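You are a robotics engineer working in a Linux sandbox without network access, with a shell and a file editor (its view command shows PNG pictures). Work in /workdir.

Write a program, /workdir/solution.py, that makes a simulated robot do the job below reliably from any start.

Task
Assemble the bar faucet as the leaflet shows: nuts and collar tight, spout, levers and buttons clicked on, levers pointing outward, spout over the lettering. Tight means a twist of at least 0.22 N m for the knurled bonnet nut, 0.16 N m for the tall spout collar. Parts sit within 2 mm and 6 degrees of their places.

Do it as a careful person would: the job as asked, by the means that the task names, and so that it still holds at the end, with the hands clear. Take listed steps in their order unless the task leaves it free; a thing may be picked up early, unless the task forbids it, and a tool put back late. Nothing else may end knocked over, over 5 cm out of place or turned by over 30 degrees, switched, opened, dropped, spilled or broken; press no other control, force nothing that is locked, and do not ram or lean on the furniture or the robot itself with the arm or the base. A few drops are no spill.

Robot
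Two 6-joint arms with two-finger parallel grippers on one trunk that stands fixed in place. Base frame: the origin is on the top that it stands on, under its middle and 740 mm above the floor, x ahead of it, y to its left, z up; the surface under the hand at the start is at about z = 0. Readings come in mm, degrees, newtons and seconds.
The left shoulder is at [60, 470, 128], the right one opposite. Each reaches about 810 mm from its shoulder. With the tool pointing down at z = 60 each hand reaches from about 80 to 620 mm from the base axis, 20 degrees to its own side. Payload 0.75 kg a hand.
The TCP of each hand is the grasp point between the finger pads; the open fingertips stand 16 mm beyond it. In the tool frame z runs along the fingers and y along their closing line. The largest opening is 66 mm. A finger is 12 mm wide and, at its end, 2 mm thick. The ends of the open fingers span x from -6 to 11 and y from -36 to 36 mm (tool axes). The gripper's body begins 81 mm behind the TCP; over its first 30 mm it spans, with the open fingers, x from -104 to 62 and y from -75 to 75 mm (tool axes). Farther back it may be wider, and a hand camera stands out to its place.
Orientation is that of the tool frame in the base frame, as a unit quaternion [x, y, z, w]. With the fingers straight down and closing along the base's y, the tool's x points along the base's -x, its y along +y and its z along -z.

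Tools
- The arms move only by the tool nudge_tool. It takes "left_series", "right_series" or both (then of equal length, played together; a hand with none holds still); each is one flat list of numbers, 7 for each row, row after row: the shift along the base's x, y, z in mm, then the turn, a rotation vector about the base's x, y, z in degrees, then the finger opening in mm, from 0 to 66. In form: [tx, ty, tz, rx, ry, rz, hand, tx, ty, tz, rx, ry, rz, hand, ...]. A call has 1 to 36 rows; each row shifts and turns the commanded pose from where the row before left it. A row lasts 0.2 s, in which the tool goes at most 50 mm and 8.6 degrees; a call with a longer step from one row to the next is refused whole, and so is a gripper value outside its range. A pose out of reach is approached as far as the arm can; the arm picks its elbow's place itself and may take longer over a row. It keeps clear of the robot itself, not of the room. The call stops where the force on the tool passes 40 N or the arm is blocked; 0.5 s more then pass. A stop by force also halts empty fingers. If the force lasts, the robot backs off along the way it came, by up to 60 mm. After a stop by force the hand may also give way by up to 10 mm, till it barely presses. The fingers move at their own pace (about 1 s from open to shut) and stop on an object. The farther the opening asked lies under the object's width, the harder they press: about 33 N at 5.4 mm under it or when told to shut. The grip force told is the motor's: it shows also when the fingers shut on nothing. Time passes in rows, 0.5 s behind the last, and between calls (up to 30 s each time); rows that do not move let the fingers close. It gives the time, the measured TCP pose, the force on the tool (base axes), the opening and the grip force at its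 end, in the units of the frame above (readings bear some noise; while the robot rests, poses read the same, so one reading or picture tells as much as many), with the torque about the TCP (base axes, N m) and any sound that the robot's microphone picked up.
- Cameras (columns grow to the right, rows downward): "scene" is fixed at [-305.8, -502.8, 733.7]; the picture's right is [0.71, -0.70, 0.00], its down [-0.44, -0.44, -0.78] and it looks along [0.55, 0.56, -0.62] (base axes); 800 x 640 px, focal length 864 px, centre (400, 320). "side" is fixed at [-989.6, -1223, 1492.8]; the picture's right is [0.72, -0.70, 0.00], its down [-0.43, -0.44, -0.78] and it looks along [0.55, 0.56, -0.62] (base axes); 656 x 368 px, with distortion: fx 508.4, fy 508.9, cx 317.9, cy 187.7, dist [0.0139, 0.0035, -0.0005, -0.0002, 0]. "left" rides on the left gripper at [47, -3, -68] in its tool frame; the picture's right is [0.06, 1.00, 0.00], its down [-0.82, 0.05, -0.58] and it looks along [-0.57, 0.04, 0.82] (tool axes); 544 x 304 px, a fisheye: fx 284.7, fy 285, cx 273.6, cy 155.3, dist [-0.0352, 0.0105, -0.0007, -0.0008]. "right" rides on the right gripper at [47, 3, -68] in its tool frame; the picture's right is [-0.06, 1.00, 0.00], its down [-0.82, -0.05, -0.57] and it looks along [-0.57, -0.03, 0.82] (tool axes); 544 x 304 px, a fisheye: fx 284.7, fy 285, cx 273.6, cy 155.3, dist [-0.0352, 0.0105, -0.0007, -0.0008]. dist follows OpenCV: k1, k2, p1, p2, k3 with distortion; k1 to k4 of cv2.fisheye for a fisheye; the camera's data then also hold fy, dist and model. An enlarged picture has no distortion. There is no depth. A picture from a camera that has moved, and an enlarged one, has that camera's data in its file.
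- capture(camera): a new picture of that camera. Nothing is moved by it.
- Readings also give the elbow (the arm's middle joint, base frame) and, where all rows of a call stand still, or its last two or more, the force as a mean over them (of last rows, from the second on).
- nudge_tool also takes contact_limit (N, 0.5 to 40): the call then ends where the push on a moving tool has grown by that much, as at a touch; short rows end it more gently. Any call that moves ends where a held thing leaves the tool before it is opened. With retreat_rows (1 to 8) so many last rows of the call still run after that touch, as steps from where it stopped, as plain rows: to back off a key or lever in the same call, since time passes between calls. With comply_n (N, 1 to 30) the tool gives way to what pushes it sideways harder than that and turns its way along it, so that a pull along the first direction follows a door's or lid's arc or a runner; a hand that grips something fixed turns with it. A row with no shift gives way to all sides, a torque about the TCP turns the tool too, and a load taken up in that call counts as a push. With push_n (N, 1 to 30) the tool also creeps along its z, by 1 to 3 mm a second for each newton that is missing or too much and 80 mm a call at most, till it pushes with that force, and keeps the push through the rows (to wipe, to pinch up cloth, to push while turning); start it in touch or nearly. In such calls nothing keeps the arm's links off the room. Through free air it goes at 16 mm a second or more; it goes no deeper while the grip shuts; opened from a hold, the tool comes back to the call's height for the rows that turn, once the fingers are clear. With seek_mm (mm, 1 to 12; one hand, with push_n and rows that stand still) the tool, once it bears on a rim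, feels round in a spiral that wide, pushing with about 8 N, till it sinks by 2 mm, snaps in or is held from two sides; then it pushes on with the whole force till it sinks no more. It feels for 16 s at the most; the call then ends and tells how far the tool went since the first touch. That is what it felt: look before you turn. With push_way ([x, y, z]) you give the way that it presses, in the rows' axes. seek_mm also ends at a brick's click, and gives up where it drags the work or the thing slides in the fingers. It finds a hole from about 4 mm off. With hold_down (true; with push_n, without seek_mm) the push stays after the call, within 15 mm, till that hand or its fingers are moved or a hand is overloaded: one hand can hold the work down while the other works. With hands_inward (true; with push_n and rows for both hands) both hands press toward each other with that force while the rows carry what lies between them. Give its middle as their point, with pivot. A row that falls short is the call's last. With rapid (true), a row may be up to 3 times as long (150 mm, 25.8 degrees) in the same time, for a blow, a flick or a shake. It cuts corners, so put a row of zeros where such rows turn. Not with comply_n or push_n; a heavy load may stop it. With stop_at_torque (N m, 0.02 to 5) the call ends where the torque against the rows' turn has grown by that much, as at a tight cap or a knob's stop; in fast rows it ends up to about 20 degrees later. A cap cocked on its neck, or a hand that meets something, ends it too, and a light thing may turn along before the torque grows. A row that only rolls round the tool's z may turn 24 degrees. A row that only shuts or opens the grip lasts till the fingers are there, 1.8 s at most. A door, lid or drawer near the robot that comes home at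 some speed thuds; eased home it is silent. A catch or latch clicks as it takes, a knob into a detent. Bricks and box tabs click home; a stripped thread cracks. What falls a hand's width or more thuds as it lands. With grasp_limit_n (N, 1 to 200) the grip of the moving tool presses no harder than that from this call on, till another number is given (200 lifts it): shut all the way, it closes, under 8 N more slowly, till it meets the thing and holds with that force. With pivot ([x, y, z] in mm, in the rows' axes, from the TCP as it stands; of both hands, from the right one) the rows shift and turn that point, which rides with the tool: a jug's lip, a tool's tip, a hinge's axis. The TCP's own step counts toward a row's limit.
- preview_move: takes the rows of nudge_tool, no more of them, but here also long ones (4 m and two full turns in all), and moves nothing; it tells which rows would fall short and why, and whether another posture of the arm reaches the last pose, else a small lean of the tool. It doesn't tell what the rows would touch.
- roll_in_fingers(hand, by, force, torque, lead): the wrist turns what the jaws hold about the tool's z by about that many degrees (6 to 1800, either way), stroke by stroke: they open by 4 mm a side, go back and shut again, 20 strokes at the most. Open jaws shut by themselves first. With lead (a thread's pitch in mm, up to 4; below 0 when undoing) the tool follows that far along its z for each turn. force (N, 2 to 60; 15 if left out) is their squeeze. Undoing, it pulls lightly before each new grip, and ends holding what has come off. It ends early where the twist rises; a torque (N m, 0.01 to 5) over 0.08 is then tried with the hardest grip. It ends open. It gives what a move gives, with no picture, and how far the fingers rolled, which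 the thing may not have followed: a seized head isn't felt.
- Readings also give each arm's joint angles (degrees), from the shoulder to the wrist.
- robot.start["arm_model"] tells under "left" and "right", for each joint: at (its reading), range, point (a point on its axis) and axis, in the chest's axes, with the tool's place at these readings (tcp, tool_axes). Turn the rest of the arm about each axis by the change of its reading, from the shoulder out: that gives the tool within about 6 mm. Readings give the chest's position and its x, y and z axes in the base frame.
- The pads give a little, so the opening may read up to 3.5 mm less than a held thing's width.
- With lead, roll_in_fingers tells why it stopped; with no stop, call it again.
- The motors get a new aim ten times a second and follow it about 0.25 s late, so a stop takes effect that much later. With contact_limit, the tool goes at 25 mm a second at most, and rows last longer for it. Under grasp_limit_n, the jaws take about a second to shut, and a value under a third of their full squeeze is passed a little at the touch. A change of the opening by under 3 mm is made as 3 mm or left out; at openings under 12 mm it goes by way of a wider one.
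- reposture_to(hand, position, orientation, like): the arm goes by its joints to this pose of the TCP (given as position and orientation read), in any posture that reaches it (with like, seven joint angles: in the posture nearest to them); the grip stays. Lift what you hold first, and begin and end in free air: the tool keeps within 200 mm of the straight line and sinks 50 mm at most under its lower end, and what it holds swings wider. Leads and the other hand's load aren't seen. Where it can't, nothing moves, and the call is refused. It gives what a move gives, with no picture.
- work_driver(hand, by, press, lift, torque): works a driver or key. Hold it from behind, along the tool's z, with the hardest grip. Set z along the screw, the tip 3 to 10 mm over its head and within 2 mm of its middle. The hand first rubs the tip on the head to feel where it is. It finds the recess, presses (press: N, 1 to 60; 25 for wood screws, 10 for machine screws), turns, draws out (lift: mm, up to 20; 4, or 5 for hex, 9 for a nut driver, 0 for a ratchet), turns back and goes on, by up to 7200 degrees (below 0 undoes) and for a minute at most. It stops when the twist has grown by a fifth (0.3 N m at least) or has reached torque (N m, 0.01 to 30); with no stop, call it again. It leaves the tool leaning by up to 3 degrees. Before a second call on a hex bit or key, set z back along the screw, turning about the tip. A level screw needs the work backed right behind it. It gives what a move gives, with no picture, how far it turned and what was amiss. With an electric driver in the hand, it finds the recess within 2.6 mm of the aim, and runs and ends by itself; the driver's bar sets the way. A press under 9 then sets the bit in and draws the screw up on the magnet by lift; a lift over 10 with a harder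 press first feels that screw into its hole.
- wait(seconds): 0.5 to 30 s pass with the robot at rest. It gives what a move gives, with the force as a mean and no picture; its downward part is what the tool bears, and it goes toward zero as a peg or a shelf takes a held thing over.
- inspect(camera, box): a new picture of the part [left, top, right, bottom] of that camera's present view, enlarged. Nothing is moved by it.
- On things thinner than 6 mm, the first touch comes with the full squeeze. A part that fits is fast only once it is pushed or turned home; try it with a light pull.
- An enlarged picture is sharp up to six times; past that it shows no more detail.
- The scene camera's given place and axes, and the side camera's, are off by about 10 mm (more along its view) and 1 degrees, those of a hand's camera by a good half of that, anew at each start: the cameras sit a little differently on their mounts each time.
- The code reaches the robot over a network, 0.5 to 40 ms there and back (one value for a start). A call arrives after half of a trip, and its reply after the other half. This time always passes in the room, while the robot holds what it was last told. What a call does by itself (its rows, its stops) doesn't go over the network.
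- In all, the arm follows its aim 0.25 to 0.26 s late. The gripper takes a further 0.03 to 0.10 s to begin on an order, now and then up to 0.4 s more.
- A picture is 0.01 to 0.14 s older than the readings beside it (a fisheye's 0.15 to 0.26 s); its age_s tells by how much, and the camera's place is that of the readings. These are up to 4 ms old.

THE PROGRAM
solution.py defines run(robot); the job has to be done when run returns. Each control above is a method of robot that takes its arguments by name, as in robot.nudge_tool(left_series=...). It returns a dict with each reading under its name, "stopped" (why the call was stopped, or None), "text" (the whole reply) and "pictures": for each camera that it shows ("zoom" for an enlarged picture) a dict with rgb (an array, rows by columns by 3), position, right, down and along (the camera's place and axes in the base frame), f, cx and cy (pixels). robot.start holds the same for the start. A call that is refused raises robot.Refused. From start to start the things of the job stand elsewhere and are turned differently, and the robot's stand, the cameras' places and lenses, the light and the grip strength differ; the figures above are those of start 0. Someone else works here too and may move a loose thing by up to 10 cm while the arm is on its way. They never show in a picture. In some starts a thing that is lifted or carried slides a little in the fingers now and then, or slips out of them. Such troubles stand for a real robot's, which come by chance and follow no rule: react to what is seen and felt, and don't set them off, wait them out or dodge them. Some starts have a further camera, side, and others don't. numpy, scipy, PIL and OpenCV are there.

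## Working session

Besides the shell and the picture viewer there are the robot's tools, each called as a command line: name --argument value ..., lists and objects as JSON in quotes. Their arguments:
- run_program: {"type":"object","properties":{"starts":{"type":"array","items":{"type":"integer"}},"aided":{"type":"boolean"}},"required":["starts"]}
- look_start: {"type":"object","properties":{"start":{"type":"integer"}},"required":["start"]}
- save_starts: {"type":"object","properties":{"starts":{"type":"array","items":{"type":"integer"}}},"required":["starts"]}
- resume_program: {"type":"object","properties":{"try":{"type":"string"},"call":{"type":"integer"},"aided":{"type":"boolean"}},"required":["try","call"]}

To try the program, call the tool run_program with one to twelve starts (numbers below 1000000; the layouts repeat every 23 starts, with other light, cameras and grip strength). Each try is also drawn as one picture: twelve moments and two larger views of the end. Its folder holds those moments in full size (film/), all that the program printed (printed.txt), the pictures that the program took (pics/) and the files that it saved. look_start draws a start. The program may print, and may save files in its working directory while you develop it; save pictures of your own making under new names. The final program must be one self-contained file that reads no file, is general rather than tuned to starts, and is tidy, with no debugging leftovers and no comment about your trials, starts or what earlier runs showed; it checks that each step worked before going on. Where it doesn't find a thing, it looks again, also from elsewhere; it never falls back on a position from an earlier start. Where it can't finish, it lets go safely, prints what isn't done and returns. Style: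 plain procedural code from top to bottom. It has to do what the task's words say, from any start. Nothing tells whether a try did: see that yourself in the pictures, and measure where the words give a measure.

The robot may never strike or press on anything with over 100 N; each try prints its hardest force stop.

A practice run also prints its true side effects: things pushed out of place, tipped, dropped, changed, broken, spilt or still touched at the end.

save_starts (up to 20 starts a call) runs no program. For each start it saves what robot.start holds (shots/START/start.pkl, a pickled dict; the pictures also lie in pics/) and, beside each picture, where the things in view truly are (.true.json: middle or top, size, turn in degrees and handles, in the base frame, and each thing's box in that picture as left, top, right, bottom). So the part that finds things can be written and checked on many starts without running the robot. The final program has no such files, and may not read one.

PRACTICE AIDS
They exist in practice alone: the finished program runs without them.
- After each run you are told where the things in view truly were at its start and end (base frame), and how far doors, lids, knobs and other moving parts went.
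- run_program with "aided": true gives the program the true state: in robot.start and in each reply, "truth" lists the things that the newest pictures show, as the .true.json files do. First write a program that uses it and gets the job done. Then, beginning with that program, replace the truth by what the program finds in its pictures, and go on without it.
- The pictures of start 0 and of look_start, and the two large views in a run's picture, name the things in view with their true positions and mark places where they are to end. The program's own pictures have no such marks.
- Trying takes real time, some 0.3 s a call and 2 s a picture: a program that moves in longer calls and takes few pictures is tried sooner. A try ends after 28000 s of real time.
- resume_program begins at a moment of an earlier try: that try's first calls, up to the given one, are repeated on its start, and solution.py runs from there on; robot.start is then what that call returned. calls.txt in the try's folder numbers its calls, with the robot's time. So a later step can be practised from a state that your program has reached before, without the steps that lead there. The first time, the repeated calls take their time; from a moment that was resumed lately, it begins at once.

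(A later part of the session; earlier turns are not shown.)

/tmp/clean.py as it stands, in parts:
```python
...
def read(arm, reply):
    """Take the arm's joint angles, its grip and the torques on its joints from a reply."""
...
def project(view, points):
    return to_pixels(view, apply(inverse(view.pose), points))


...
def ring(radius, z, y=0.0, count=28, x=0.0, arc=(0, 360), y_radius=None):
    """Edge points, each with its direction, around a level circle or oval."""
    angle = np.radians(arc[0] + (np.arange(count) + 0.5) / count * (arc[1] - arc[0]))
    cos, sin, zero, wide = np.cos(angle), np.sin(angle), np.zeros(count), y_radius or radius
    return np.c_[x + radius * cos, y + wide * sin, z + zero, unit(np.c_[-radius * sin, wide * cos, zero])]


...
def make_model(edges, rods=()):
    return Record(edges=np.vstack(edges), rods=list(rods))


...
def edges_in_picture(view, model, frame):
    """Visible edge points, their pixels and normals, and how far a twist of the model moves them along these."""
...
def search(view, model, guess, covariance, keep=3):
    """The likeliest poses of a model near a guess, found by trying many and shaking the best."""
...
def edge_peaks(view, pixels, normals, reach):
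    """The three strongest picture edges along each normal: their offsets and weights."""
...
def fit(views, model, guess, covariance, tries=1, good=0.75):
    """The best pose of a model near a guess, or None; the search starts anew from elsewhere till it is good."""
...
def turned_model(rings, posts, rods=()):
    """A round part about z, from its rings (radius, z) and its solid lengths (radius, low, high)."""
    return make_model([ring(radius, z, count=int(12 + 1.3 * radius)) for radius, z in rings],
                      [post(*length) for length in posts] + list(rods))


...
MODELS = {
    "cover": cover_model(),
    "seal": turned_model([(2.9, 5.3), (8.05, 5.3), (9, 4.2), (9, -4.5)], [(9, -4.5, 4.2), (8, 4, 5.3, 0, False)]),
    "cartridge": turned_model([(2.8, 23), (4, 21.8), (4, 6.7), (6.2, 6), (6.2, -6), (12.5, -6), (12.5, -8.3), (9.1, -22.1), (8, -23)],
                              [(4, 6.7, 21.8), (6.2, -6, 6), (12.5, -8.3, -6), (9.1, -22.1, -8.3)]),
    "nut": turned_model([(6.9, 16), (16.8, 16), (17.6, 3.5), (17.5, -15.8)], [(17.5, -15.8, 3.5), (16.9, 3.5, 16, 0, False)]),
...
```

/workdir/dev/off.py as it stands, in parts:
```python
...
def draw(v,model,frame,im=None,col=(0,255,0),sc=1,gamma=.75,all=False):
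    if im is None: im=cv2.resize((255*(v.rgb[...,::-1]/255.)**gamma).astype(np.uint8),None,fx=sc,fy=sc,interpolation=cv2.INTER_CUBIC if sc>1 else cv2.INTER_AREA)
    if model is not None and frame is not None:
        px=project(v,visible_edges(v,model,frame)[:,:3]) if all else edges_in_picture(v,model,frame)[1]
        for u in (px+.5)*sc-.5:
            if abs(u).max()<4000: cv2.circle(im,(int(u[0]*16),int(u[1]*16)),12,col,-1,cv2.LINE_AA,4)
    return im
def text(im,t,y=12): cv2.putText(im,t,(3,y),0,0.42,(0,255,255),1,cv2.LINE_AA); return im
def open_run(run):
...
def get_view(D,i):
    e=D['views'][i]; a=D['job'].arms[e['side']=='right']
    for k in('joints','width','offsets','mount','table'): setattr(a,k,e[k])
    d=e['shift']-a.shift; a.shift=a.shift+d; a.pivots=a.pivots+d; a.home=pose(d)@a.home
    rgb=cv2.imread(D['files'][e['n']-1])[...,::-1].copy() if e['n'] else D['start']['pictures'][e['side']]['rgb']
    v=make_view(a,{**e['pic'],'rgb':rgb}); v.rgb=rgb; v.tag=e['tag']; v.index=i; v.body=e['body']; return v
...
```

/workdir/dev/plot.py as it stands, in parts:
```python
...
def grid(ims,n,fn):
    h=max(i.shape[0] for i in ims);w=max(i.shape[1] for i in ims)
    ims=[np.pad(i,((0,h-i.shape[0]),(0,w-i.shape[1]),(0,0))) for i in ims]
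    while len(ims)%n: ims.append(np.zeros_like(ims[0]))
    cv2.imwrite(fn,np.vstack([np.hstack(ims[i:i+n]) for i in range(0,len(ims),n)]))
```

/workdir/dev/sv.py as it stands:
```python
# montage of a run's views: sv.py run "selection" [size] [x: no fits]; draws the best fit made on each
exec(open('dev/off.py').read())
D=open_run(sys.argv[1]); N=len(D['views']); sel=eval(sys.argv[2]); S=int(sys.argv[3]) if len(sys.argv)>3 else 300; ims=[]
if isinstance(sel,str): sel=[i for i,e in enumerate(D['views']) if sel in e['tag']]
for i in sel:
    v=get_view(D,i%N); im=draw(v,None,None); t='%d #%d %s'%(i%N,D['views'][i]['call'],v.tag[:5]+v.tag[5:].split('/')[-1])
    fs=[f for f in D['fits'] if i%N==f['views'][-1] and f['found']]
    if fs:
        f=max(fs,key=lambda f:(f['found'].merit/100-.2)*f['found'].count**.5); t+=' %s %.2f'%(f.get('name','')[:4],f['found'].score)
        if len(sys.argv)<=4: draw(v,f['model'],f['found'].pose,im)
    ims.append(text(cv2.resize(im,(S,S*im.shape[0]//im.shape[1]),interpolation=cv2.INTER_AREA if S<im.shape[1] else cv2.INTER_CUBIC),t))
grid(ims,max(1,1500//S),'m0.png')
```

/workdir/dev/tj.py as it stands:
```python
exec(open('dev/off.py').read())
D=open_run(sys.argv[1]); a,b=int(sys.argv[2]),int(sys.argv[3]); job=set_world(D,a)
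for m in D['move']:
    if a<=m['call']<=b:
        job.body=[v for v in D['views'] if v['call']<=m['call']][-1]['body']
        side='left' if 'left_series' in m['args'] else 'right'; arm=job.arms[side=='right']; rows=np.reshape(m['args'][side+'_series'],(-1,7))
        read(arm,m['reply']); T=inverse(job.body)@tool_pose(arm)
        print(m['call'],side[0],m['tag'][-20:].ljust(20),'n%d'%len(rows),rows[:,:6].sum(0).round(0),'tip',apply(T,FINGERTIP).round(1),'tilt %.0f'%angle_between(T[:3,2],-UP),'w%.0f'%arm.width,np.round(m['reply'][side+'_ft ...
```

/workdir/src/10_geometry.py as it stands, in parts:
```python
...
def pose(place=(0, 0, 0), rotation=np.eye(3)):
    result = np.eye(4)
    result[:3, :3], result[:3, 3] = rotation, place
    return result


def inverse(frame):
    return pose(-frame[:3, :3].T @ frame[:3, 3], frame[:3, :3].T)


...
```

```bash
cd /workdir; for k in 354 356 358 360 362; do echo == $k; grep -n "INJECT\|check_part\|take_again\|turn_over\|snap" runs/049_start$k/log.txt | awk '/INJECT/{f=1} f' | cut -c1-130 | sed 's/  */ /g' | head -24; done
```

```text
== 354
635:#889 v312 INJECT aim ('button', 1) [-1.2 -1.2 0. ]
643:#895 v314 -> check_part [ 0.1 50.6 44.2] tilt 0 yaw 45 cpu 0.1
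648:#901 v315 !! heard: snap
655:#906 v317 -> check_part [ 0.1 50.7 43.4] tilt 0 yaw 45 cpu 0.1
682:#930 v327 INJECT aim ('button', -1) [0.9 2.4 0. ]
690:#938 v329 -> check_part [ 0.8 -49.5 45.9] tilt 1 yaw 30 cpu 0.1
695:#946 v330 !! heard: snap
702:#951 v332 -> check_part [ 0.1 -50.9 44. ] tilt 0 yaw 30 cpu 0.1
736:#992 v344 !! heard: snap
742:#999 v346 -> check_part [-0.1 0.3 28.2] tilt 0 yaw 1 cpu 0.1
== 356
708:#991 v411 INJECT aim ('button', 1) [-0.4 1.9 0. ]
716:#998 v413 -> check_part [ 0.3 50.8 43.9] tilt 0 yaw 0 cpu 0.1
721:#1005 v414 !! heard: snap
728:#1010 v416 -> check_part [ 0.2 50.7 43.1] tilt 0 yaw 0 cpu 0.1
757:#1036 v428 INJECT aim ('button', -1) [-1.3 -1.3 0. ]
765:#1045 v430 -> check_part [ -0.1 -51.1 45. ] tilt 0 yaw 30 cpu 0.1
770:#1052 v431 !! heard: snap
777:#1057 v433 -> check_part [ -0. -50.9 44.1] tilt 0 yaw 30 cpu 0.1
813:#1100 v446 !! heard: snap
819:#1107 v448 -> check_part [ 0.1 -0.1 28.1] tilt 0 yaw 1 cpu 0.1
== 358
606:#854 v298 INJECT aim ('button', 1) [-1.6 -1.3 0. ]
614:#863 v300 -> check_part [ 0.4 50.5 43.6] tilt 0 yaw 45 cpu 0.1
619:#870 v301 !! heard: snap
626:#875 v303 -> check_part [ 0.2 50.6 42.6] tilt 0 yaw 45 cpu 0.1
654:#900 v314 INJECT aim ('button', -1) [-2. 1. 0.]
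662:#908 v316 -> check_part [ -0.6 -50.8 46.3] tilt 26 yaw 32 cpu 0.2
667:#911 v318 -> check_part [ -0.5 -50.5 45.4] tilt 27 yaw 32 cpu 0.2
672:#914 v320 -> check_part [ -0.5 -50.7 46.6] tilt 26 yaw 32 cpu 0.2
673:#914 v320 take_again <button -1> [ -0.5 -50.7 46.6] tilt 26 yaw 32
698:#942 v328 -> check_part [ 0.4 -50.5 44.2] tilt 1 yaw -60 cpu 0.1
703:#950 v329 !! heard: snap
710:#955 v331 -> check_part [ 0.1 -50.8 43.5] tilt 0 yaw -60 cpu 0.1
746:#1001 v344 !! heard: snap
752:#1009 v346 -> check_part [ 0.2 -0. 27.9] tilt 0 yaw 5 cpu 0.3
753:#1009 v346 take_again <spout 0> [ 0.2 -0. 27.9] tilt 0 yaw 5
761:#1022 v348 !! heard: snap
767:#1028 v350 -> check_part [-0.1 0.1 26.9] tilt 0 yaw -1 cpu 0.1
== 360
578:#823 v290 INJECT aim ('button', 1) [ 2.2 -1.1 0. ]
586:#831 v292 -> check_part [ 0.5 50.7 44.5] tilt 24 yaw 1 cpu 0.2
591:#834 v294 -> check_part [ 0.6 50.8 45.4] tilt 26 yaw 1 cpu 0.2
596:#837 v296 -> check_part [ 0.6 50.6 44.9] tilt 25 yaw 2 cpu 0.2
597:#837 v296 take_again <button 1> [ 0.6 50.6 44.9] tilt 25 yaw 2
622:#861 v304 -> check_part [ 0. 50.6 43.4] tilt 0 yaw -45 cpu 0.1
627:#869 v305 !! heard: snap
634:#874 v307 -> check_part [ 0.1 50.7 42.9] tilt 1 yaw -45 cpu 0.1
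662:#899 v318 INJECT aim ('button', -1) [ 1.7 -1.3 0. ]
670:#907 v320 -> check_part [ 0.4 -51. 44.4] tilt 0 yaw 30 cpu 0.1
675:#914 v321 !! heard: snap
682:#919 v323 -> check_part [ 0. -50.8 43.7] tilt 0 yaw 30 cpu 0.1
717:#959 v335 !! heard: snap
723:#966 v337 -> check_part [ 0.5 -0.3 27.5] tilt 0 yaw -0 cpu 0.3
== 362
706:#967 v357 INJECT aim ('button', 1) [1.4 1.7 0. ]
714:#979 v359 -> check_part [-0.1 50.9 44.4] tilt 0 yaw 30 cpu 0.1
719:#986 v360 !! heard: snap
726:#991 v362 -> check_part [-0.2 50.6 43.2] tilt 0 yaw 30 cpu 0.1
755:#1018 v374 INJECT aim ('button', -1) [0.4 1.5 0. ]
763:#1030 v376 -> check_part [ 0.7 -51.3 45.6] tilt 13 yaw 15 cpu 0.1
768:#1033 v378 -> check_part [ 0.3 -50.3 45.9] tilt 24 yaw 13 cpu 0.2
773:#1036 v380 -> check_part [ 0.3 -50.5 45.7] tilt 18 yaw 14 cpu 0.1
774:#1036 v380 take_again <button -1> [ 0.3 -50.5 45.7] tilt 18 yaw 14
799:#1062 v388 -> check_part [ 0.1 -50.9 44.7] tilt 0 yaw 60 cpu 0.1
804:#1069 v389 !! heard: snap
811:#1074 v391 -> check_part [ 0.1 -50.8 43.9] tilt 0 yaw 60 cpu 0.1
846:#1122 v404 !! heard: snap
852:#1129 v406 -> check_part [-0. -0. 27.5] tilt 0 yaw -0 cpu 0.2
```

```bash
cd /workdir; python dev/sv.py 049_start352 "[351,353,355,356,361,365,369,371,374,377,379,380]" 320 x; python dev/tj.py 049_start352 920 928
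```

```text
920 r ring_over/bring_over n2 [ 3. -2.  0.  0.  0.  0.] tip [ -1.2 -51.6  52.5] tilt 1 w14 [-3. -4.  2.] el 87  
921 r t-1:carry_out/put_on n2 [ 1. -2. -0. -0.  0.  0.] tip [  1.4 -54.3  52.2] tilt 2 w14 [-2. -1.  2.] el 87  
922 r t-1:carry_out/put_on n2 [-3.  1. -0. -0. -0. -0.] tip [ -0.9 -54.5  51.3] tilt 2 w14 [-0. -1.  1.] el 88  
923 r t-1:carry_out/put_on n2 [ 1.  1. -0.  0. -0. -0.] tip [ -0.7 -54.7  51.2] tilt 2 w14 [-3. -6.  1.] el 88  
924 r t-1:carry_out/put_on n2 [ 3. -0.  0.  0.  0.  0.] tip [  0.2 -54.4  51. ] tilt 2 w14 [-3. -5.  2.] el 88  
925 r butt-1:put_on/sink   n2 [-0.  0. -3.  0.  0. -0.] tip [  1.3 -52.8  48.8] tilt 1 w14 [1. 3. 6.] el 88  
926 r butt-1:put_on/sink   n2 [-4. -1. -1. -1.  0.  0.] tip [ -0.2 -53.1  47.4] tilt 1 w14 [ 6. 10. 10.] el 88  
927 r tt-1:put_on/leave_on n2 [0. 0. 0. 0. 0. 0.] tip [ -1.5 -53.9  47. ] tilt 2 w27 [ 0. -0.  3.] el 88  
928 r tt-1:put_on/leave_on n9 [-1. -1. 80.  3. -1.  1.] tip [ -1.7 -53.9 109.4] tilt 2 w27 [ 1.  3. -8.] el 79  
```

View /workdir/m0.png

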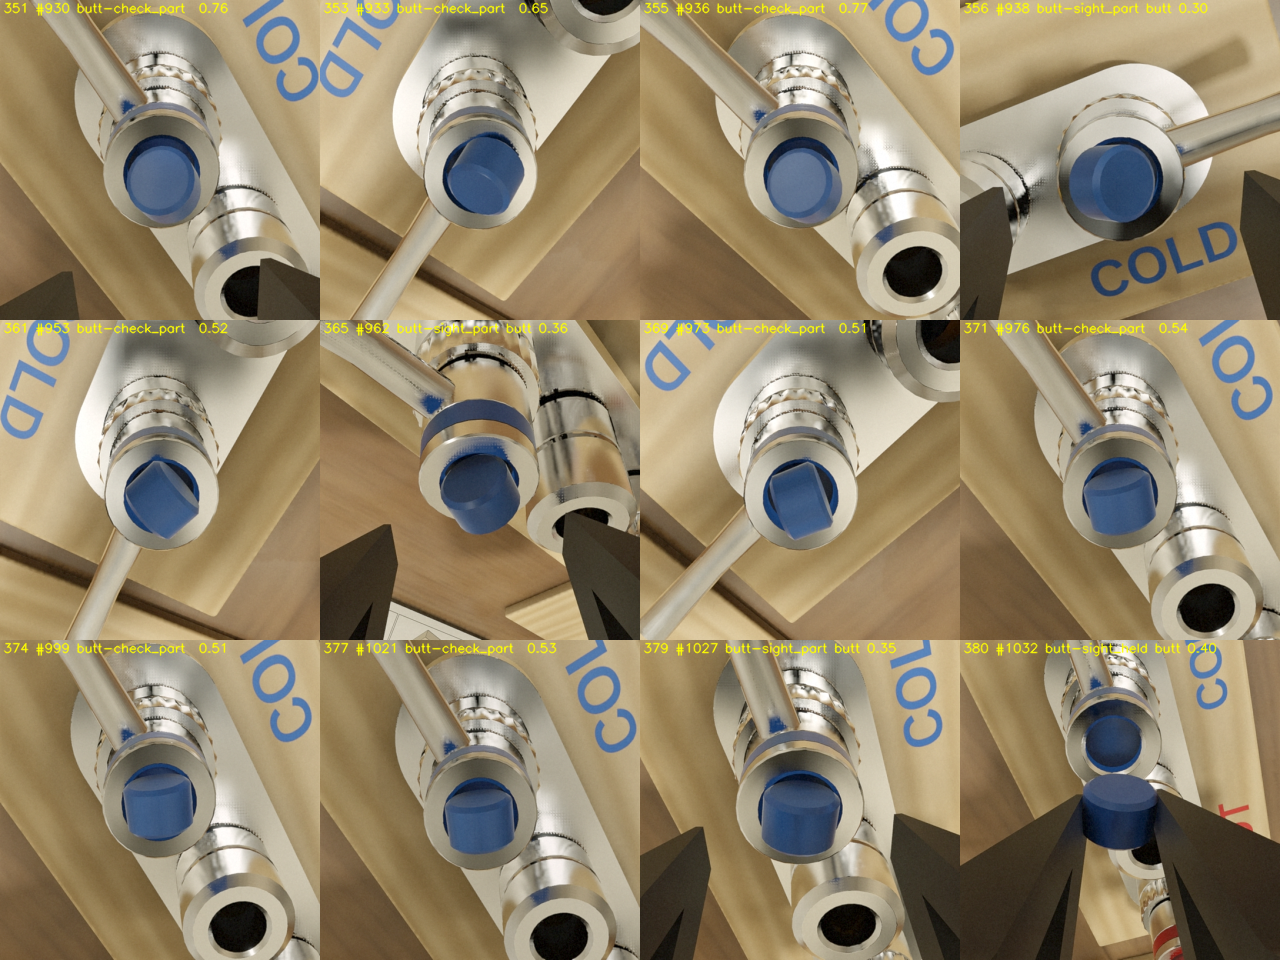

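```bash
cd /workdir; cat > /tmp/b1.py <<'E'
import re,glob,sys,numpy as np
kind=sys.argv[1]
rows=[]
for f in sorted(glob.glob('runs/04[4589]_start*/log.txt')):
    cur=None; L=open(f).read().split('\n'); out=[]
    for l in L:
        m=re.search(r' take_hold (left|right) \((\w*) '+kind+r'.*grip \[(.*?)\] sl(\d+)',l)
        if m: cur=dict(run=f[5:17],side=m[1],col=m[2],sl=int(m[4]),s=[],ck=None,sc=[]); out.append(cur); continue
        if ' take_hold ' in l and '->' not in l: cur=None
        if cur is None: continue
        m=re.search(r'fit '+kind+r' ([\d.]+) n(\d+)',l)
        if m: last=(float(m[1]),int(m[2]))
        m=re.search(r'sight_held True \[(.*?)\]',l)
        if m: cur['s'].append(np.array(m[1].split(),float)); cur['sc'].append(last[0])
        m=re.search(r'check_part \[(.*?)\] tilt (\d+)',l)
        if m and cur['ck'] is None: cur['ck']=int(m[2])
    rows+=[c for c in out if c['ck'] is not None and len(c['s'])>=3]
for c in rows:
    print(c['run'],c['side'][0],c['col'][:1],c['sl'],' | '.join('%.1f %.1f (%.2f)'%(s[0],s[2],k) for s,k in zip(c['s'],c['sc'])),'tilt',c['ck'])
E
python /tmp/b1.py button
```

```text
044_start234 l r 0 3.2 16.2 (0.76) | 3.4 16.1 (0.79) | 3.6 15.8 (0.86) tilt 0
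044_start234 r b 0 2.6 14.6 (0.77) | 1.8 16.3 (0.71) | 1.8 16.3 (0.71) tilt 0
044_start242 l r 0 2.1 15.1 (0.84) | 2.2 14.9 (0.81) | 2.4 14.7 (0.86) tilt 0
044_start242 r b 0 3.6 14.1 (0.81) | 3.6 14.1 (0.83) | 3.7 14.0 (0.80) tilt 0
044_start243 l r 0 2.7 16.9 (0.80) | 2.8 16.8 (0.78) | 3.0 16.6 (0.81) tilt 0
044_start243 r b 0 3.5 14.9 (0.83) | 3.4 15.0 (0.84) | 3.5 15.0 (0.89) tilt 0
044_start245 r r 0 2.4 13.9 (0.83) | 2.6 13.6 (0.76) | 2.6 13.6 (0.81) tilt 0
044_start245 r b 0 4.2 14.3 (0.79) | 4.2 14.3 (0.82) | 4.3 14.2 (0.81) tilt 0
045_start300 l r 0 3.0 15.5 (0.79) | 3.1 15.4 (0.86) | 3.2 15.3 (0.89) | 3.1 15.4 (0.83) | 3.1 15.4 (0.84) | 3.2 15.2 (0.90) tilt 0
045_start300 r b 0 1.5 15.6 (0.71) | 2.3 13.7 (0.74) | 2.4 13.5 (0.77) | 2.3 13.6 (0.75) | 2.3 13.5 (0.71) | 2.4 13.4 (0.77) tilt 0
045_start302 l r 0 1.6 14.9 (0.69) | 1.6 15.0 (0.63) | 1.9 14.5 (0.62) tilt 0
045_start302 r b 0 3.3 15.8 (0.73) | 3.3 15.8 (0.82) | 3.4 15.7 (0.83) tilt 1
045_start303 l r 0 1.4 15.3 (0.74) | 1.6 15.0 (0.82) | 1.7 14.9 (0.81) tilt 0
045_start303 r b 0 2.4 14.2 (0.74) | 2.2 15.0 (0.68) | 1.7 16.2 (0.76) tilt 0
045_start304 r r 0 1.8 15.1 (0.77) | 2.8 14.0 (0.73) | 2.7 14.1 (0.68) tilt 0
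045_start304 r b 0 2.1 14.8 (0.76) | 2.0 15.0 (0.76) | 2.1 14.9 (0.69) tilt 0
045_start305 r r 0 1.8 14.2 (0.76) | 1.8 14.1 (0.82) | 1.9 14.0 (0.80) | 1.6 14.5 (0.76) | 1.8 14.1 (0.76) | 1.9 14.0 (0.79) tilt 0
045_start305 r b 0 3.4 15.4 (0.77) | 3.4 15.6 (0.78) | 3.4 15.5 (0.78) tilt 1
045_start306 r r 0 2.6 13.6 (0.78) | 2.7 13.5 (0.79) | 2.7 13.4 (0.78) | 2.6 13.5 (0.74) | 2.7 13.4 (0.82) | 2.7 13.4 (0.85) tilt 0
045_start306 r b 0 3.9 13.9 (0.82) | 3.9 14.0 (0.85) | 4.0 13.9 (0.87) tilt 0
045_start307 r r 0 3.3 14.3 (0.73) | 3.3 14.2 (0.74) | 3.4 14.2 (0.85) | 3.4 14.2 (0.75) | 3.4 14.1 (0.77) | 3.4 14.1 (0.86) tilt 0
045_start307 r b 0 2.7 13.2 (0.79) | 2.7 13.3 (0.83) | 2.7 13.2 (0.86) tilt 0
045_start308 l r 0 1.1 15.2 (0.78) | 1.2 15.1 (0.85) | 1.4 14.8 (0.89) | 1.2 14.8 (0.81) | 1.3 14.7 (0.85) | 1.4 14.6 (0.91) tilt 0
045_start308 r b 0 4.8 16.3 (0.81) | 4.8 16.5 (0.78) | 4.8 16.5 (0.79) tilt 0
045_start309 l r 0 2.0 14.5 (0.84) | 2.2 14.2 (0.83) | 2.3 14.1 (0.88) tilt 27
045_start317 r r 0 2.9 14.0 (0.75) | 2.1 16.2 (0.73) | 3.0 13.8 (0.75) tilt 0
045_start317 r b 0 2.2 14.2 (0.69) | 2.2 14.4 (0.69) | 2.2 14.4 (0.69) tilt 0
048_start340 r r 0 4.4 14.5 (0.72) | 3.6 16.8 (0.75) | 3.7 16.6 (0.65) tilt 0
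048_start340 r b 0 3.9 14.0 (0.74) | 3.8 14.5 (0.68) | 3.9 14.3 (0.70) tilt 0
048_start341 l r 0 4.6 14.5 (0.79) | 4.7 14.5 (0.85) | 4.7 14.3 (0.87) tilt 0
048_start341 r b 0 2.7 14.2 (0.79) | 2.8 14.2 (0.78) | 2.9 14.1 (0.82) tilt 0
048_start342 l r 0 1.8 13.3 (0.84) | 2.0 13.0 (0.85) | 2.1 12.8 (0.88) tilt 0
048_start342 r b 0 2.4 13.8 (0.79) | 1.6 15.6 (0.67) | 1.5 15.7 (0.65) tilt 43
048_start343 l r 0 1.6 13.0 (0.84) | 1.8 12.8 (0.82) | 1.9 12.6 (0.84) tilt 0
048_start343 r b 0 2.2 12.4 (0.74) | 2.2 12.7 (0.72) | 1.5 14.3 (0.66) tilt 0
048_start344 l r 0 1.0 12.9 (0.81) | 1.1 14.2 (0.82) | 1.2 14.0 (0.83) tilt 0
048_start344 r b 0 4.3 14.4 (0.77) | 4.3 14.7 (0.69) | 4.4 14.6 (0.73) tilt 0
048_start345 l r 0 2.7 13.6 (0.78) | 2.6 13.7 (0.79) | 2.8 13.5 (0.86) tilt 0
048_start345 r b 0 1.7 14.3 (0.77) | 1.8 14.3 (0.82) | 1.8 14.2 (0.83) tilt 0
048_start346 l r 0 0.8 14.6 (0.64) | 0.9 14.4 (0.78) | 1.1 14.2 (0.86) tilt 0
048_start346 r b 0 2.5 13.9 (0.68) | 2.4 14.6 (0.62) | 2.5 14.3 (0.73) tilt 1
048_start347 r r 0 1.1 14.9 (0.71) | 1.4 14.5 (0.66) | 2.5 12.3 (0.76) tilt 0
048_start347 r b 0 2.9 14.1 (0.79) | 2.9 14.3 (0.72) | 2.9 14.4 (0.76) tilt 0
048_start348 l r 0 2.7 13.9 (0.76) | 2.9 13.6 (0.77) | 3.0 13.5 (0.84) tilt 0
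048_start348 r b 0 2.4 14.5 (0.71) | 2.4 14.8 (0.67) | 2.5 14.7 (0.65) tilt 0
048_start349 l r 0 1.7 14.8 (0.74) | 1.7 14.8 (0.81) | 1.8 14.6 (0.89) tilt 0
048_start349 r b 0 3.9 15.4 (0.78) | 3.8 15.6 (0.77) | 3.9 15.5 (0.82) tilt 0
048_start350 r r 0 2.5 14.5 (0.77) | 2.5 14.5 (0.67) | 1.5 16.9 (0.74) tilt 0
048_start350 r b 0 1.6 14.4 (0.74) | 1.7 14.4 (0.69) | 1.7 14.4 (0.75) tilt 0
048_start351 r r 0 3.2 14.1 (0.75) | 2.2 16.7 (0.74) | 2.2 16.7 (0.76) tilt 0
048_start351 r b 0 2.0 14.0 (0.76) | 2.0 14.2 (0.72) | 2.0 14.2 (0.80) tilt 0
049_start352 r r 0 2.5 14.1 (0.71) | 2.5 14.1 (0.63) | 2.6 14.0 (0.70) tilt 12
049_start352 r r 0 4.0 16.1 (0.72) | 3.6 17.5 (0.74) | 3.6 17.4 (0.74) tilt 0
049_start352 r b 0 3.0 14.8 (0.75) | 2.0 17.0 (0.72) | 2.0 17.2 (0.70) tilt 12
049_start353 r r 0 2.4 15.7 (0.68) | 2.7 15.3 (0.72) | 2.7 15.3 (0.75) tilt 0
049_start353 r b 0 2.2 13.4 (0.76) | 2.1 13.7 (0.73) | 2.2 13.6 (0.74) tilt 0
049_start354 l r 0 1.9 16.1 (0.83) | 2.0 17.3 (0.91) | 2.0 17.2 (0.91) tilt 0
049_start354 r b 0 3.2 14.5 (0.81) | 3.2 14.6 (0.86) | 3.2 14.6 (0.87) tilt 1
049_start355 l r 0 1.8 14.2 (0.79) | 2.0 13.9 (0.72) | 2.1 13.7 (0.81) tilt 0
049_start355 r b 0 2.4 14.2 (0.82) | 2.3 14.5 (0.86) | 2.3 14.4 (0.85) tilt 0
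049_start356 l r 0 2.0 12.8 (0.64) | 2.1 12.8 (0.83) | 2.2 12.7 (0.86) tilt 0
049_start356 r b 0 2.1 14.2 (0.76) | 2.1 14.3 (0.86) | 2.1 14.3 (0.84) tilt 0
049_start357 l r 0 1.9 14.8 (0.83) | 2.0 14.6 (0.85) | 2.1 14.5 (0.89) tilt 0
049_start357 r b 0 2.1 16.0 (0.76) | 2.2 15.9 (0.82) | 2.2 15.9 (0.83) tilt 0
049_start358 l r 0 1.7 15.5 (0.67) | 2.1 14.9 (0.61) | 2.7 13.9 (0.69) tilt 0
049_start358 r b 0 1.8 13.1 (0.71) | 1.8 13.4 (0.78) | 1.9 13.3 (0.76) tilt 26
049_start358 r b 0 3.1 16.5 (0.71) | 3.3 16.4 (0.68) | 3.4 16.3 (0.73) tilt 1
049_start359 l r 0 2.2 14.8 (0.82) | 2.2 14.9 (0.89) | 2.3 14.7 (0.92) tilt 0
049_start359 r b 0 3.9 15.3 (0.82) | 3.9 15.4 (0.79) | 3.9 15.4 (0.88) tilt 0
049_start360 r r 0 1.3 15.2 (0.69) | 2.3 12.7 (0.75) | 2.4 12.6 (0.82) tilt 24
049_start360 l r 0 2.6 18.0 (0.76) | 2.7 18.0 (0.83) | 2.8 17.9 (0.87) tilt 0
049_start360 r b 0 4.1 14.9 (0.75) | 4.0 15.1 (0.82) | 4.1 15.1 (0.79) tilt 0
049_start361 r r 0 3.2 15.2 (0.81) | 3.4 14.8 (0.81) | 3.4 14.9 (0.78) tilt 0
049_start361 r b 0 2.2 14.0 (0.79) | 2.3 13.9 (0.83) | 2.3 13.9 (0.84) tilt 0
049_start362 l r 0 2.7 15.0 (0.77) | 2.8 14.9 (0.86) | 2.9 14.8 (0.89) tilt 0
049_start362 r b 0 3.6 15.4 (0.73) | 3.6 15.4 (0.77) | 3.7 15.4 (0.77) tilt 13
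049_start362 r b 0 2.6 19.5 (0.84) | 2.7 19.4 (0.80) | 2.7 19.3 (0.82) tilt 0
049_start363 r r 0 1.3 13.0 (0.70) | 1.3 13.3 (0.65) | 1.3 13.4 (0.66) tilt 0
049_start363 r b 0 2.4 14.4 (0.76) | 2.3 14.7 (0.70) | 2.4 14.6 (0.71) tilt 0
```

```bash
cd /workdir; cat dev/off.py; cat dev/sv.py
```

```text
import pickle,glob,sys,time,os
sys.path.insert(0,'dev')
from plot import *
exec(''.join(open(f).read() for f in sorted(glob.glob('src/*.py'))))
np.set_printoptions(precision=2,suppress=True,linewidth=170)
def draw(v,model,frame,im=None,col=(0,255,0),sc=1,gamma=.75,all=False):
    if im is None: im=cv2.resize((255*(v.rgb[...,::-1]/255.)**gamma).astype(np.uint8),None,fx=sc,fy=sc,interpolation=cv2.INTER_CUBIC if sc>1 else cv2.INTER_AREA)
    if model is not None and frame is not None:
        px=project(v,visible_edges(v,model,frame)[:,:3]) if all else edges_in_picture(v,model,frame)[1]
        for u in (px+.5)*sc-.5:
            if abs(u).max()<4000: cv2.circle(im,(int(u[0]*16),int(u[1]*16)),12,col,-1,cv2.LINE_AA,4)
    return im
def text(im,t,y=12): cv2.putText(im,t,(3,y),0,0.42,(0,255,255),1,cv2.LINE_AA); return im
def open_run(run):
    d=glob.glob('runs/%s'%run)[0]; D=dict(view=[],fit=[],move=[],world=[],start=[],dir=d); f=open(d+'/log.pkl','rb')
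    while True:
        try: k,x=pickle.load(f); D[k].append(x)
        except Exception: break
    D['start']=D['start'][-1]['start']; D['views']=D['view']; D['fits']=D['fit']
    for f in D['fits']:
        if isinstance(f['model'],str): f['name']=f['model']; f['model']=MODELS.get(f['model'],BARE_BODY)
    D['files']=sorted((p for p in glob.glob(d+'/pics/*.png') if not os.path.basename(p).startswith('000')),key=lambda p:int(os.path.basename(p).split('_')[0]))
    job=D['job']=Record(robot=Record(start=D['start']),body=np.eye(4),snaps=0,surveys=1,wall=575.,tried_grips=[],lost_at=None,dropped_at=None); job.arms=[make_arm(job,s) for s in('left','right')]
    return D
def set_world(D,call):
    w=[w for w in D['world'] if w['call']<=call][-1] if any(w['call']<=call for w in D['world']) else D['world'][0]; job=D['job']
    for k in('body','slabs','fixtures','leaflet','steps'): setattr(job,k,w[k])
    job.loose=list(w['loose']); job.wall=w.get('wall',job.wall)
    for a,s in zip(job.arms,w['arms']): vars(a).update(s)
    return job
def get_view(D,i):
    e=D['views'][i]; a=D['job'].arms[e['side']=='right']
    for k in('joints','width','offsets','mount','table'): setattr(a,k,e[k])
    d=e['shift']-a.shift; a.shift=a.shift+d; a.pivots=a.pivots+d; a.home=pose(d)@a.home
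    rgb=cv2.imread(D['files'][e['n']-1])[...,::-1].copy() if e['n'] else D['start']['pictures'][e['side']]['rgb']
    v=make_view(a,{**e['pic'],'rgb':rgb}); v.rgb=rgb; v.tag=e['tag']; v.index=i; v.body=e['body']; return v
def true_things(start):
    import json
    seen={}
    for f in glob.glob('/workdir/shots/%d/pics/*.true.json'%(start%23)):
        for t in json.load(open(f))['things']: seen[t['name'],tuple(t['centre'])]=t
    return list(seen.values())
# montage of a run's views: sv.py run "selection" [size] [x: no fits]; draws the best fit made on each
exec(open('dev/off.py').read())
D=open_run(sys.argv[1]); N=len(D['views']); sel=eval(sys.argv[2]); S=int(sys.argv[3]) if len(sys.argv)>3 else 300; ims=[]
if isinstance(sel,str): sel=[i for i,e in enumerate(D['views']) if sel in e['tag']]
for i in sel:
    v=get_view(D,i%N); im=draw(v,None,None); t='%d #%d %s'%(i%N,D['views'][i]['call'],v.tag[:5]+v.tag[5:].split('/')[-1])
    fs=[f for f in D['fits'] if i%N==f['views'][-1] and f['found']]
    if fs:
        f=max(fs,key=lambda f:(f['found'].merit/100-.2)*f['found'].count**.5); t+=' %s %.2f'%(f.get('name','')[:4],f['found'].score)
        if len(sys.argv)<=4: draw(v,f['model'],f['found'].pose,im)
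    ims.append(text(cv2.resize(im,(S,S*im.shape[0]//im.shape[1]),interpolation=cv2.INTER_AREA if S<im.shape[1] else cv2.INTER_CUBIC),t))
grid(ims,max(1,1500//S),'m0.png')
```

```bash
cd /workdir; cat > /tmp/b2.py <<'E'
exec(open('dev/off.py').read())
ims=[]
for run,idx in (('048_start342',(318,320,321)),('049_start352',(346,348,349)),('049_start360',None)):
    D=open_run(run)
    fs=[f for f in D['fits'] if f.get('name')=='button' and 'sight_held' in f['tag'] and f['found']]
    if idx: fs=[f for f in fs if f['views'][-1] in idx]
    else: fs=fs[:3]
    for f in fs[:3]:
        v=get_view(D,f['views'][-1]); c=project(v,f['found'].pose[:3,3]); sc=3
        im=draw(v,f['model'],f['found'].pose,sc=sc,gamma=0.5)
        x,y=(c*sc).astype(int); r=int(11*sc*v.focal[0]/np.linalg.norm(f['found'].pose[:3,3]-v.pose[:3,3]))
        ih=inverse(v.tool)@f['found'].pose
        ims.append(text(cv2.resize(im[max(y-r,0):y+r,max(x-r,0):x+r],(420,420),interpolation=cv2.INTER_AREA),'%s %s %.2f'%(run[-3:],ih[:3,3],f['found'].score)))
grid(ims,3,'m0.png')
E
python /tmp/b2.py
```

```text
(no output)
```

View /workdir/m0.png

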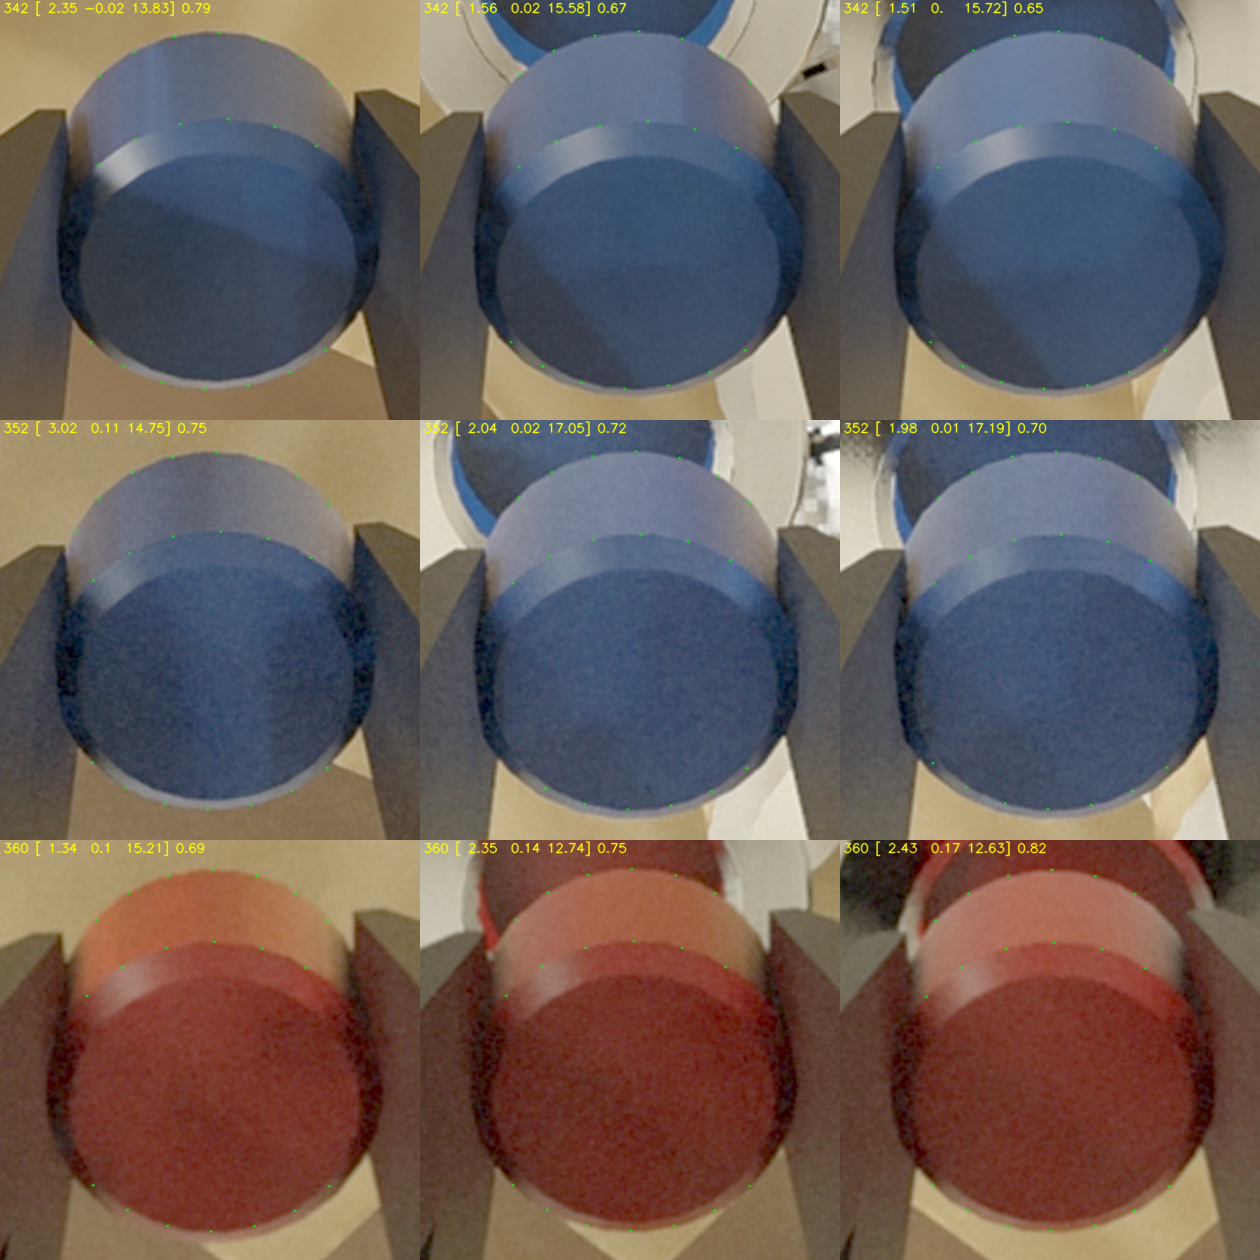

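```bash
cd /workdir; nproc; cat > /tmp/b3.py <<'E'
exec(open('dev/off.py').read())
from multiprocessing import Pool
def one(run):
    D=open_run(run); out=[]
    fs=[f for f in D['fits'] if f.get('name')=='button' and 'sight_held' in f['tag'] and f['found'] and f['found'].score>0.8]
    for f in fs[:3]:
        v=get_view(D,f['views'][-1]); S=np.zeros((13,13))
        for i,r in enumerate(np.linspace(6.4,7.6,13)):
            for j,z in enumerate(np.linspace(5,6.2,13)):
                _,px,n,_=edges_in_picture(v,make_model([ring(r,z,count=40)]),f['found'].pose)
                o,w=edge_peaks(v,px,n,3); S[i,j]=(w/(1+(o/1.5)**2)**2).max(1).mean()
        out.append(S)
    return out
runs=[os.path.basename(p) for p in sorted(glob.glob('runs/048_*'))]
with Pool(4) as P: R=sum(P.map(one,runs),[])
S=np.mean(R,0); print(len(R)); print((S*100).astype(int)); i,j=np.unravel_index(S.argmax(),S.shape); print(6.4+.1*i,5+.1*j)
E
time python /tmp/b3.py
```

```text
2
20
[[19 16 12  9  6  5  4  3  3  4  4  6  9]
 [23 23 21 18 14 11  8  7  6  7 10 13 18]
 [19 21 24 26 25 23 19 16 16 17 20 26 27]
 [12 15 18 22 27 30 34 35 35 37 37 31 27]
 [ 6  8 11 15 21 29 38 48 55 52 44 37 28]
 [ 5  8 10 16 22 29 38 41 40 43 43 41 40]
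 [ 9 13 17 22 28 30 26 24 23 23 29 37 46]
 [17 21 25 28 23 19 17 14 14 20 27 34 41]
 [24 27 24 19 16 12 11 15 21 27 32 35 36]
 [23 19 16 12 10 13 19 26 32 35 35 32 29]
 [16 13 10 11 17 24 31 36 37 34 29 24 19]
 [10 10 15 22 31 38 40 38 32 26 20 15 11]
 [14 21 30 38 42 41 34 27 20 14 10  7  5]]
6.800000000000001 5.8
real	0m1.544s
user	0m2.527s
sys	0m0.224s
```

```bash
cd /workdir; cat > /tmp/b4.py <<'E'
exec(open('dev/off.py').read())
from multiprocessing import Pool
A=MODELS['button']; B=turned_model([(6.8,5.8),(8,4.7),(8,-4.7),(6.8,-5.8)],[(8,-4.7,4.7),(6.8,-5.8,5.8,0,False)])
def one(run):
    D=open_run(run); out=[]; seen=set(); last=None
    for f in D['fits']:
        if f.get('name')=='button' and 'sight_held' in f['tag'] and f['found'] and f['views'][-1] not in seen:
            seen.add(f['views'][-1]); v=get_view(D,f['views'][-1])
            g=fit([v],B,f['guess'],f['cov'],6)
            a,b=[(inverse(v.tool)@x.pose)[:3,3] for x in (f['found'],g)]
            out.append((run,'lift' in f['tag'],a[0],a[2],f['found'].score,b[0],b[2],g.score))
    return out
runs=[os.path.basename(p) for p in sorted(glob.glob('runs/04[89]_*'))]
with Pool(2) as P: R=sum(P.map(one,runs),[])
groups=[]
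for r in R:
    if r[1] or not groups: groups.append([])
    groups[-1].append(r)
for g in groups:
    if len(g)>1:
        a=np.array([r[2:] for r in g]); 
        print(g[0][0],'old',np.ptp(a[:,:2],axis=0),'%.2f'%a[:,2].min(),'new',np.ptp(a[:,3:5],axis=0),'%.2f'%a[:,5].min(),' new-old',np.median(a[:,3:5]-a[:,:2],0))
E
time python /tmp/b4.py
```

```text
048_start340 old [0.79 2.22] 0.65 new [0.25 0.37] 0.68  new-old [ 0.84 -2.15]
048_start340 old [0.09 0.42] 0.68 new [0.17 0.12] 0.68  new-old [ 0.03 -0.08]
048_start341 old [0.11 0.27] 0.71 new [0.09 0.21] 0.65  new-old [-0.03  0.07]
048_start341 old [0.17 0.22] 0.79 new [0.19 0.26] 0.68  new-old [ 0.04 -0.12]
048_start341 old [0.13 0.12] 0.78 new [0.16 0.18] 0.72  new-old [-0.  0.]
048_start342 old [0.91 2.03] 0.70 new [0.03 0.26] 0.64  new-old [ 0.3  -0.61]
048_start342 old [0.3  0.46] 0.84 new [0.3  0.44] 0.68  new-old [ 0.05 -0.12]
048_start342 old [0.84 1.89] 0.65 new [0.1  0.02] 0.69  new-old [ 0.71 -1.44]
048_start343 old [0. 0.] 0.70 new [0.07 0.15] 0.67  new-old [-0.06  0.14]
048_start343 old [0.31 0.42] 0.82 new [0.3  0.39] 0.71  new-old [ 0.06 -0.13]
048_start343 old [0.69 1.9 ] 0.66 new [0.17 0.1 ] 0.65  new-old [ 0.01 -0.03]
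048_start344 old [0.01 0.01] 0.74 new [0.02 0.04] 0.69  new-old [-0.13  0.27]
048_start344 old [0.27 1.29] 0.81 new [0.28 1.24] 0.66  new-old [ 0.03 -0.06]
048_start344 old [0.08 0.3 ] 0.69 new [0.16 0.13] 0.73  new-old [ 0.02 -0.05]
048_start345 old [0.03 0.06] 0.68 new [0.04 0.1 ] 0.68  new-old [-0.05  0.11]
048_start345 old [0.16 0.24] 0.78 new [0.13 0.18] 0.71  new-old [ 0.01 -0.02]
048_start345 old [0.13 0.1 ] 0.77 new [0.16 0.16] 0.77  new-old [-0.03  0.06]
048_start346 old [0.06 0.14] 0.65 new [0.08 0.21] 0.61  new-old [-0.09  0.22]
048_start346 old [0.31 0.4 ] 0.64 new [0.33 0.41] 0.60  new-old [ 0.07 -0.17]
048_start346 old [0.16 0.7 ] 0.62 new [0.17 0.09] 0.61  new-old [ 0.04 -0.1 ]
048_start347 old [1.31 2.57] 0.66 new [0.26 0.38] 0.68  new-old [ 0.89 -1.85]
048_start347 old [0.03 0.27] 0.72 new [0.15 0.11] 0.72  new-old [ 0.01 -0.02]
048_start348 old [1.03 2.41] 0.67 new [0.05 0.07] 0.55  new-old [ 0.37 -0.85]
048_start348 old [0.29 0.38] 0.76 new [0.32 0.45] 0.66  new-old [ 0.04 -0.1 ]
048_start348 old [0.08 0.25] 0.65 new [0.28 0.33] 0.64  new-old [ 0.03 -0.09]
048_start349 old [0.08 0.19] 0.71 new [0.07 0.16] 0.64  new-old [-0.01 -0.  ]
048_start349 old [0.16 0.15] 0.74 new [0.2  0.26] 0.69  new-old [ 0.02 -0.05]
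048_start349 old [0.09 0.22] 0.77 new [0.12 0.15] 0.72  new-old [ 0.02 -0.05]
048_start350 old [1.03 2.43] 0.67 new [0.1 0.2] 0.71  new-old [-0.05  0.12]
048_start350 old [0.08 0.04] 0.69 new [0.15 0.18] 0.67  new-old [-0.  0.]
048_start351 old [1.01 2.59] 0.74 new [0.17 0.21] 0.68  new-old [ 1.01 -2.47]
048_start351 old [0.06 0.17] 0.72 new [0.17 0.12] 0.67  new-old [-0.01  0.03]
049_start352 old [0.14 0.12] 0.63 new [0.19 0.21] 0.65  new-old [-0.1   0.22]
049_start352 old [0.44 1.43] 0.72 new [0.38 0.45] 0.65  new-old [ 0.81 -1.91]
049_start352 old [1.04 2.44] 0.70 new [0.05 0.09] 0.67  new-old [ 0.88 -1.92]
049_start352 old [1.71 3.88] 0.34 new [3.56 6.25] 0.36  new-old [-0.08  0.23]
049_start353 old [0.28 0.47] 0.68 new [0.27 0.43] 0.65  new-old [-0.08  0.17]
049_start353 old [0.1  0.36] 0.73 new [0.1  0.16] 0.68  new-old [-0.01  0.02]
049_start354 old [0.1  2.23] 0.78 new [0.09 2.25] 0.69  new-old [-0.03  0.07]
049_start354 old [0.05 1.15] 0.83 new [0.03 1.17] 0.73  new-old [-0.01  0.03]
049_start354 old [0.05 0.15] 0.81 new [0.12 0.05] 0.73  new-old [-0.01  0.02]
049_start355 old [0.08 0.23] 0.69 new [0.04 0.12] 0.66  new-old [-0.08  0.19]
049_start355 old [0.36 0.47] 0.72 new [0.4  0.55] 0.56  new-old [ 0.05 -0.13]
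049_start355 old [0.06 0.29] 0.82 new [0.09 0.04] 0.74  new-old [-0.    0.01]
049_start356 old [0.12 0.25] 0.71 new [0.08 0.15] 0.67  new-old [-0.01  0.02]
049_start356 old [0.17 0.19] 0.64 new [0.16 0.15] 0.59  new-old [ 0.04 -0.12]
049_start356 old [0.07 0.07] 0.76 new [0.1  0.09] 0.71  new-old [-0.    0.01]
049_start357 old [0.04 0.08] 0.74 new [0.08 0.18] 0.71  new-old [-0.03  0.08]
049_start357 old [0.19 0.25] 0.83 new [0.18 0.23] 0.73  new-old [ 0.02 -0.04]
049_start357 old [0.11 0.1 ] 0.76 new [0.12 0.13] 0.68  new-old [-0.03  0.06]
049_start358 old [0.22 0.44] 0.68 new [0.14 0.28] 0.61  new-old [-0.02  0.04]
049_start358 old [0.94 1.59] 0.61 new [0.42 0.49] 0.58  new-old [ 0.47 -1.  ]
049_start358 old [0.08 0.31] 0.71 new [0.3  0.29] 0.61  new-old [ 0.04 -0.1 ]
049_start358 old [0.3  0.23] 0.68 new [0.32 0.27] 0.51  new-old [-0.01  0.02]
049_start359 old [0.02 0.02] 0.72 new [0.01 0.02] 0.72  new-old [-0.04  0.11]
049_start359 old [0.07 0.13] 0.82 new [0.09 0.13] 0.73  new-old [-0.02  0.05]
049_start359 old [0.02 0.08] 0.79 new [0.06 0.05] 0.75  new-old [-0.02  0.05]
049_start360 old [1.08 2.59] 0.69 new [0.21 0.25] 0.68  new-old [-0.  0.]
049_start360 old [0.22 0.14] 0.76 new [0.24 0.2 ] 0.70  new-old [ 0.04 -0.11]
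049_start360 old [0.06 0.28] 0.75 new [0.12 0.08] 0.70  new-old [ 0.   -0.01]
049_start361 old [0.21 0.36] 0.78 new [0.26 0.41] 0.72  new-old [-0.01  0.02]
049_start361 old [0.15 0.12] 0.79 new [0.19 0.23] 0.73  new-old [-0.  0.]
049_start362 old [0.02 0.05] 0.72 new [0.04 0.1 ] 0.71  new-old [-0.06  0.13]
049_start362 old [0.19 0.23] 0.77 new [0.19 0.23] 0.65  new-old [ 0.03 -0.09]
049_start362 old [0.11 0.08] 0.73 new [0.13 0.14] 0.71  new-old [ 0.   -0.02]
049_start362 old [0.13 0.21] 0.80 new [0.15 0.26] 0.67  new-old [ 0.03 -0.08]
049_start363 old [0.02 0.36] 0.65 new [0.23 0.26] 0.66  new-old [ 0.04 -0.11]
049_start363 old [0.05 0.36] 0.70 new [0.18 0.16] 0.65  new-old [ 0.04 -0.1 ]
real	0m15.650s
user	0m27.786s
sys	0m1.241s
```

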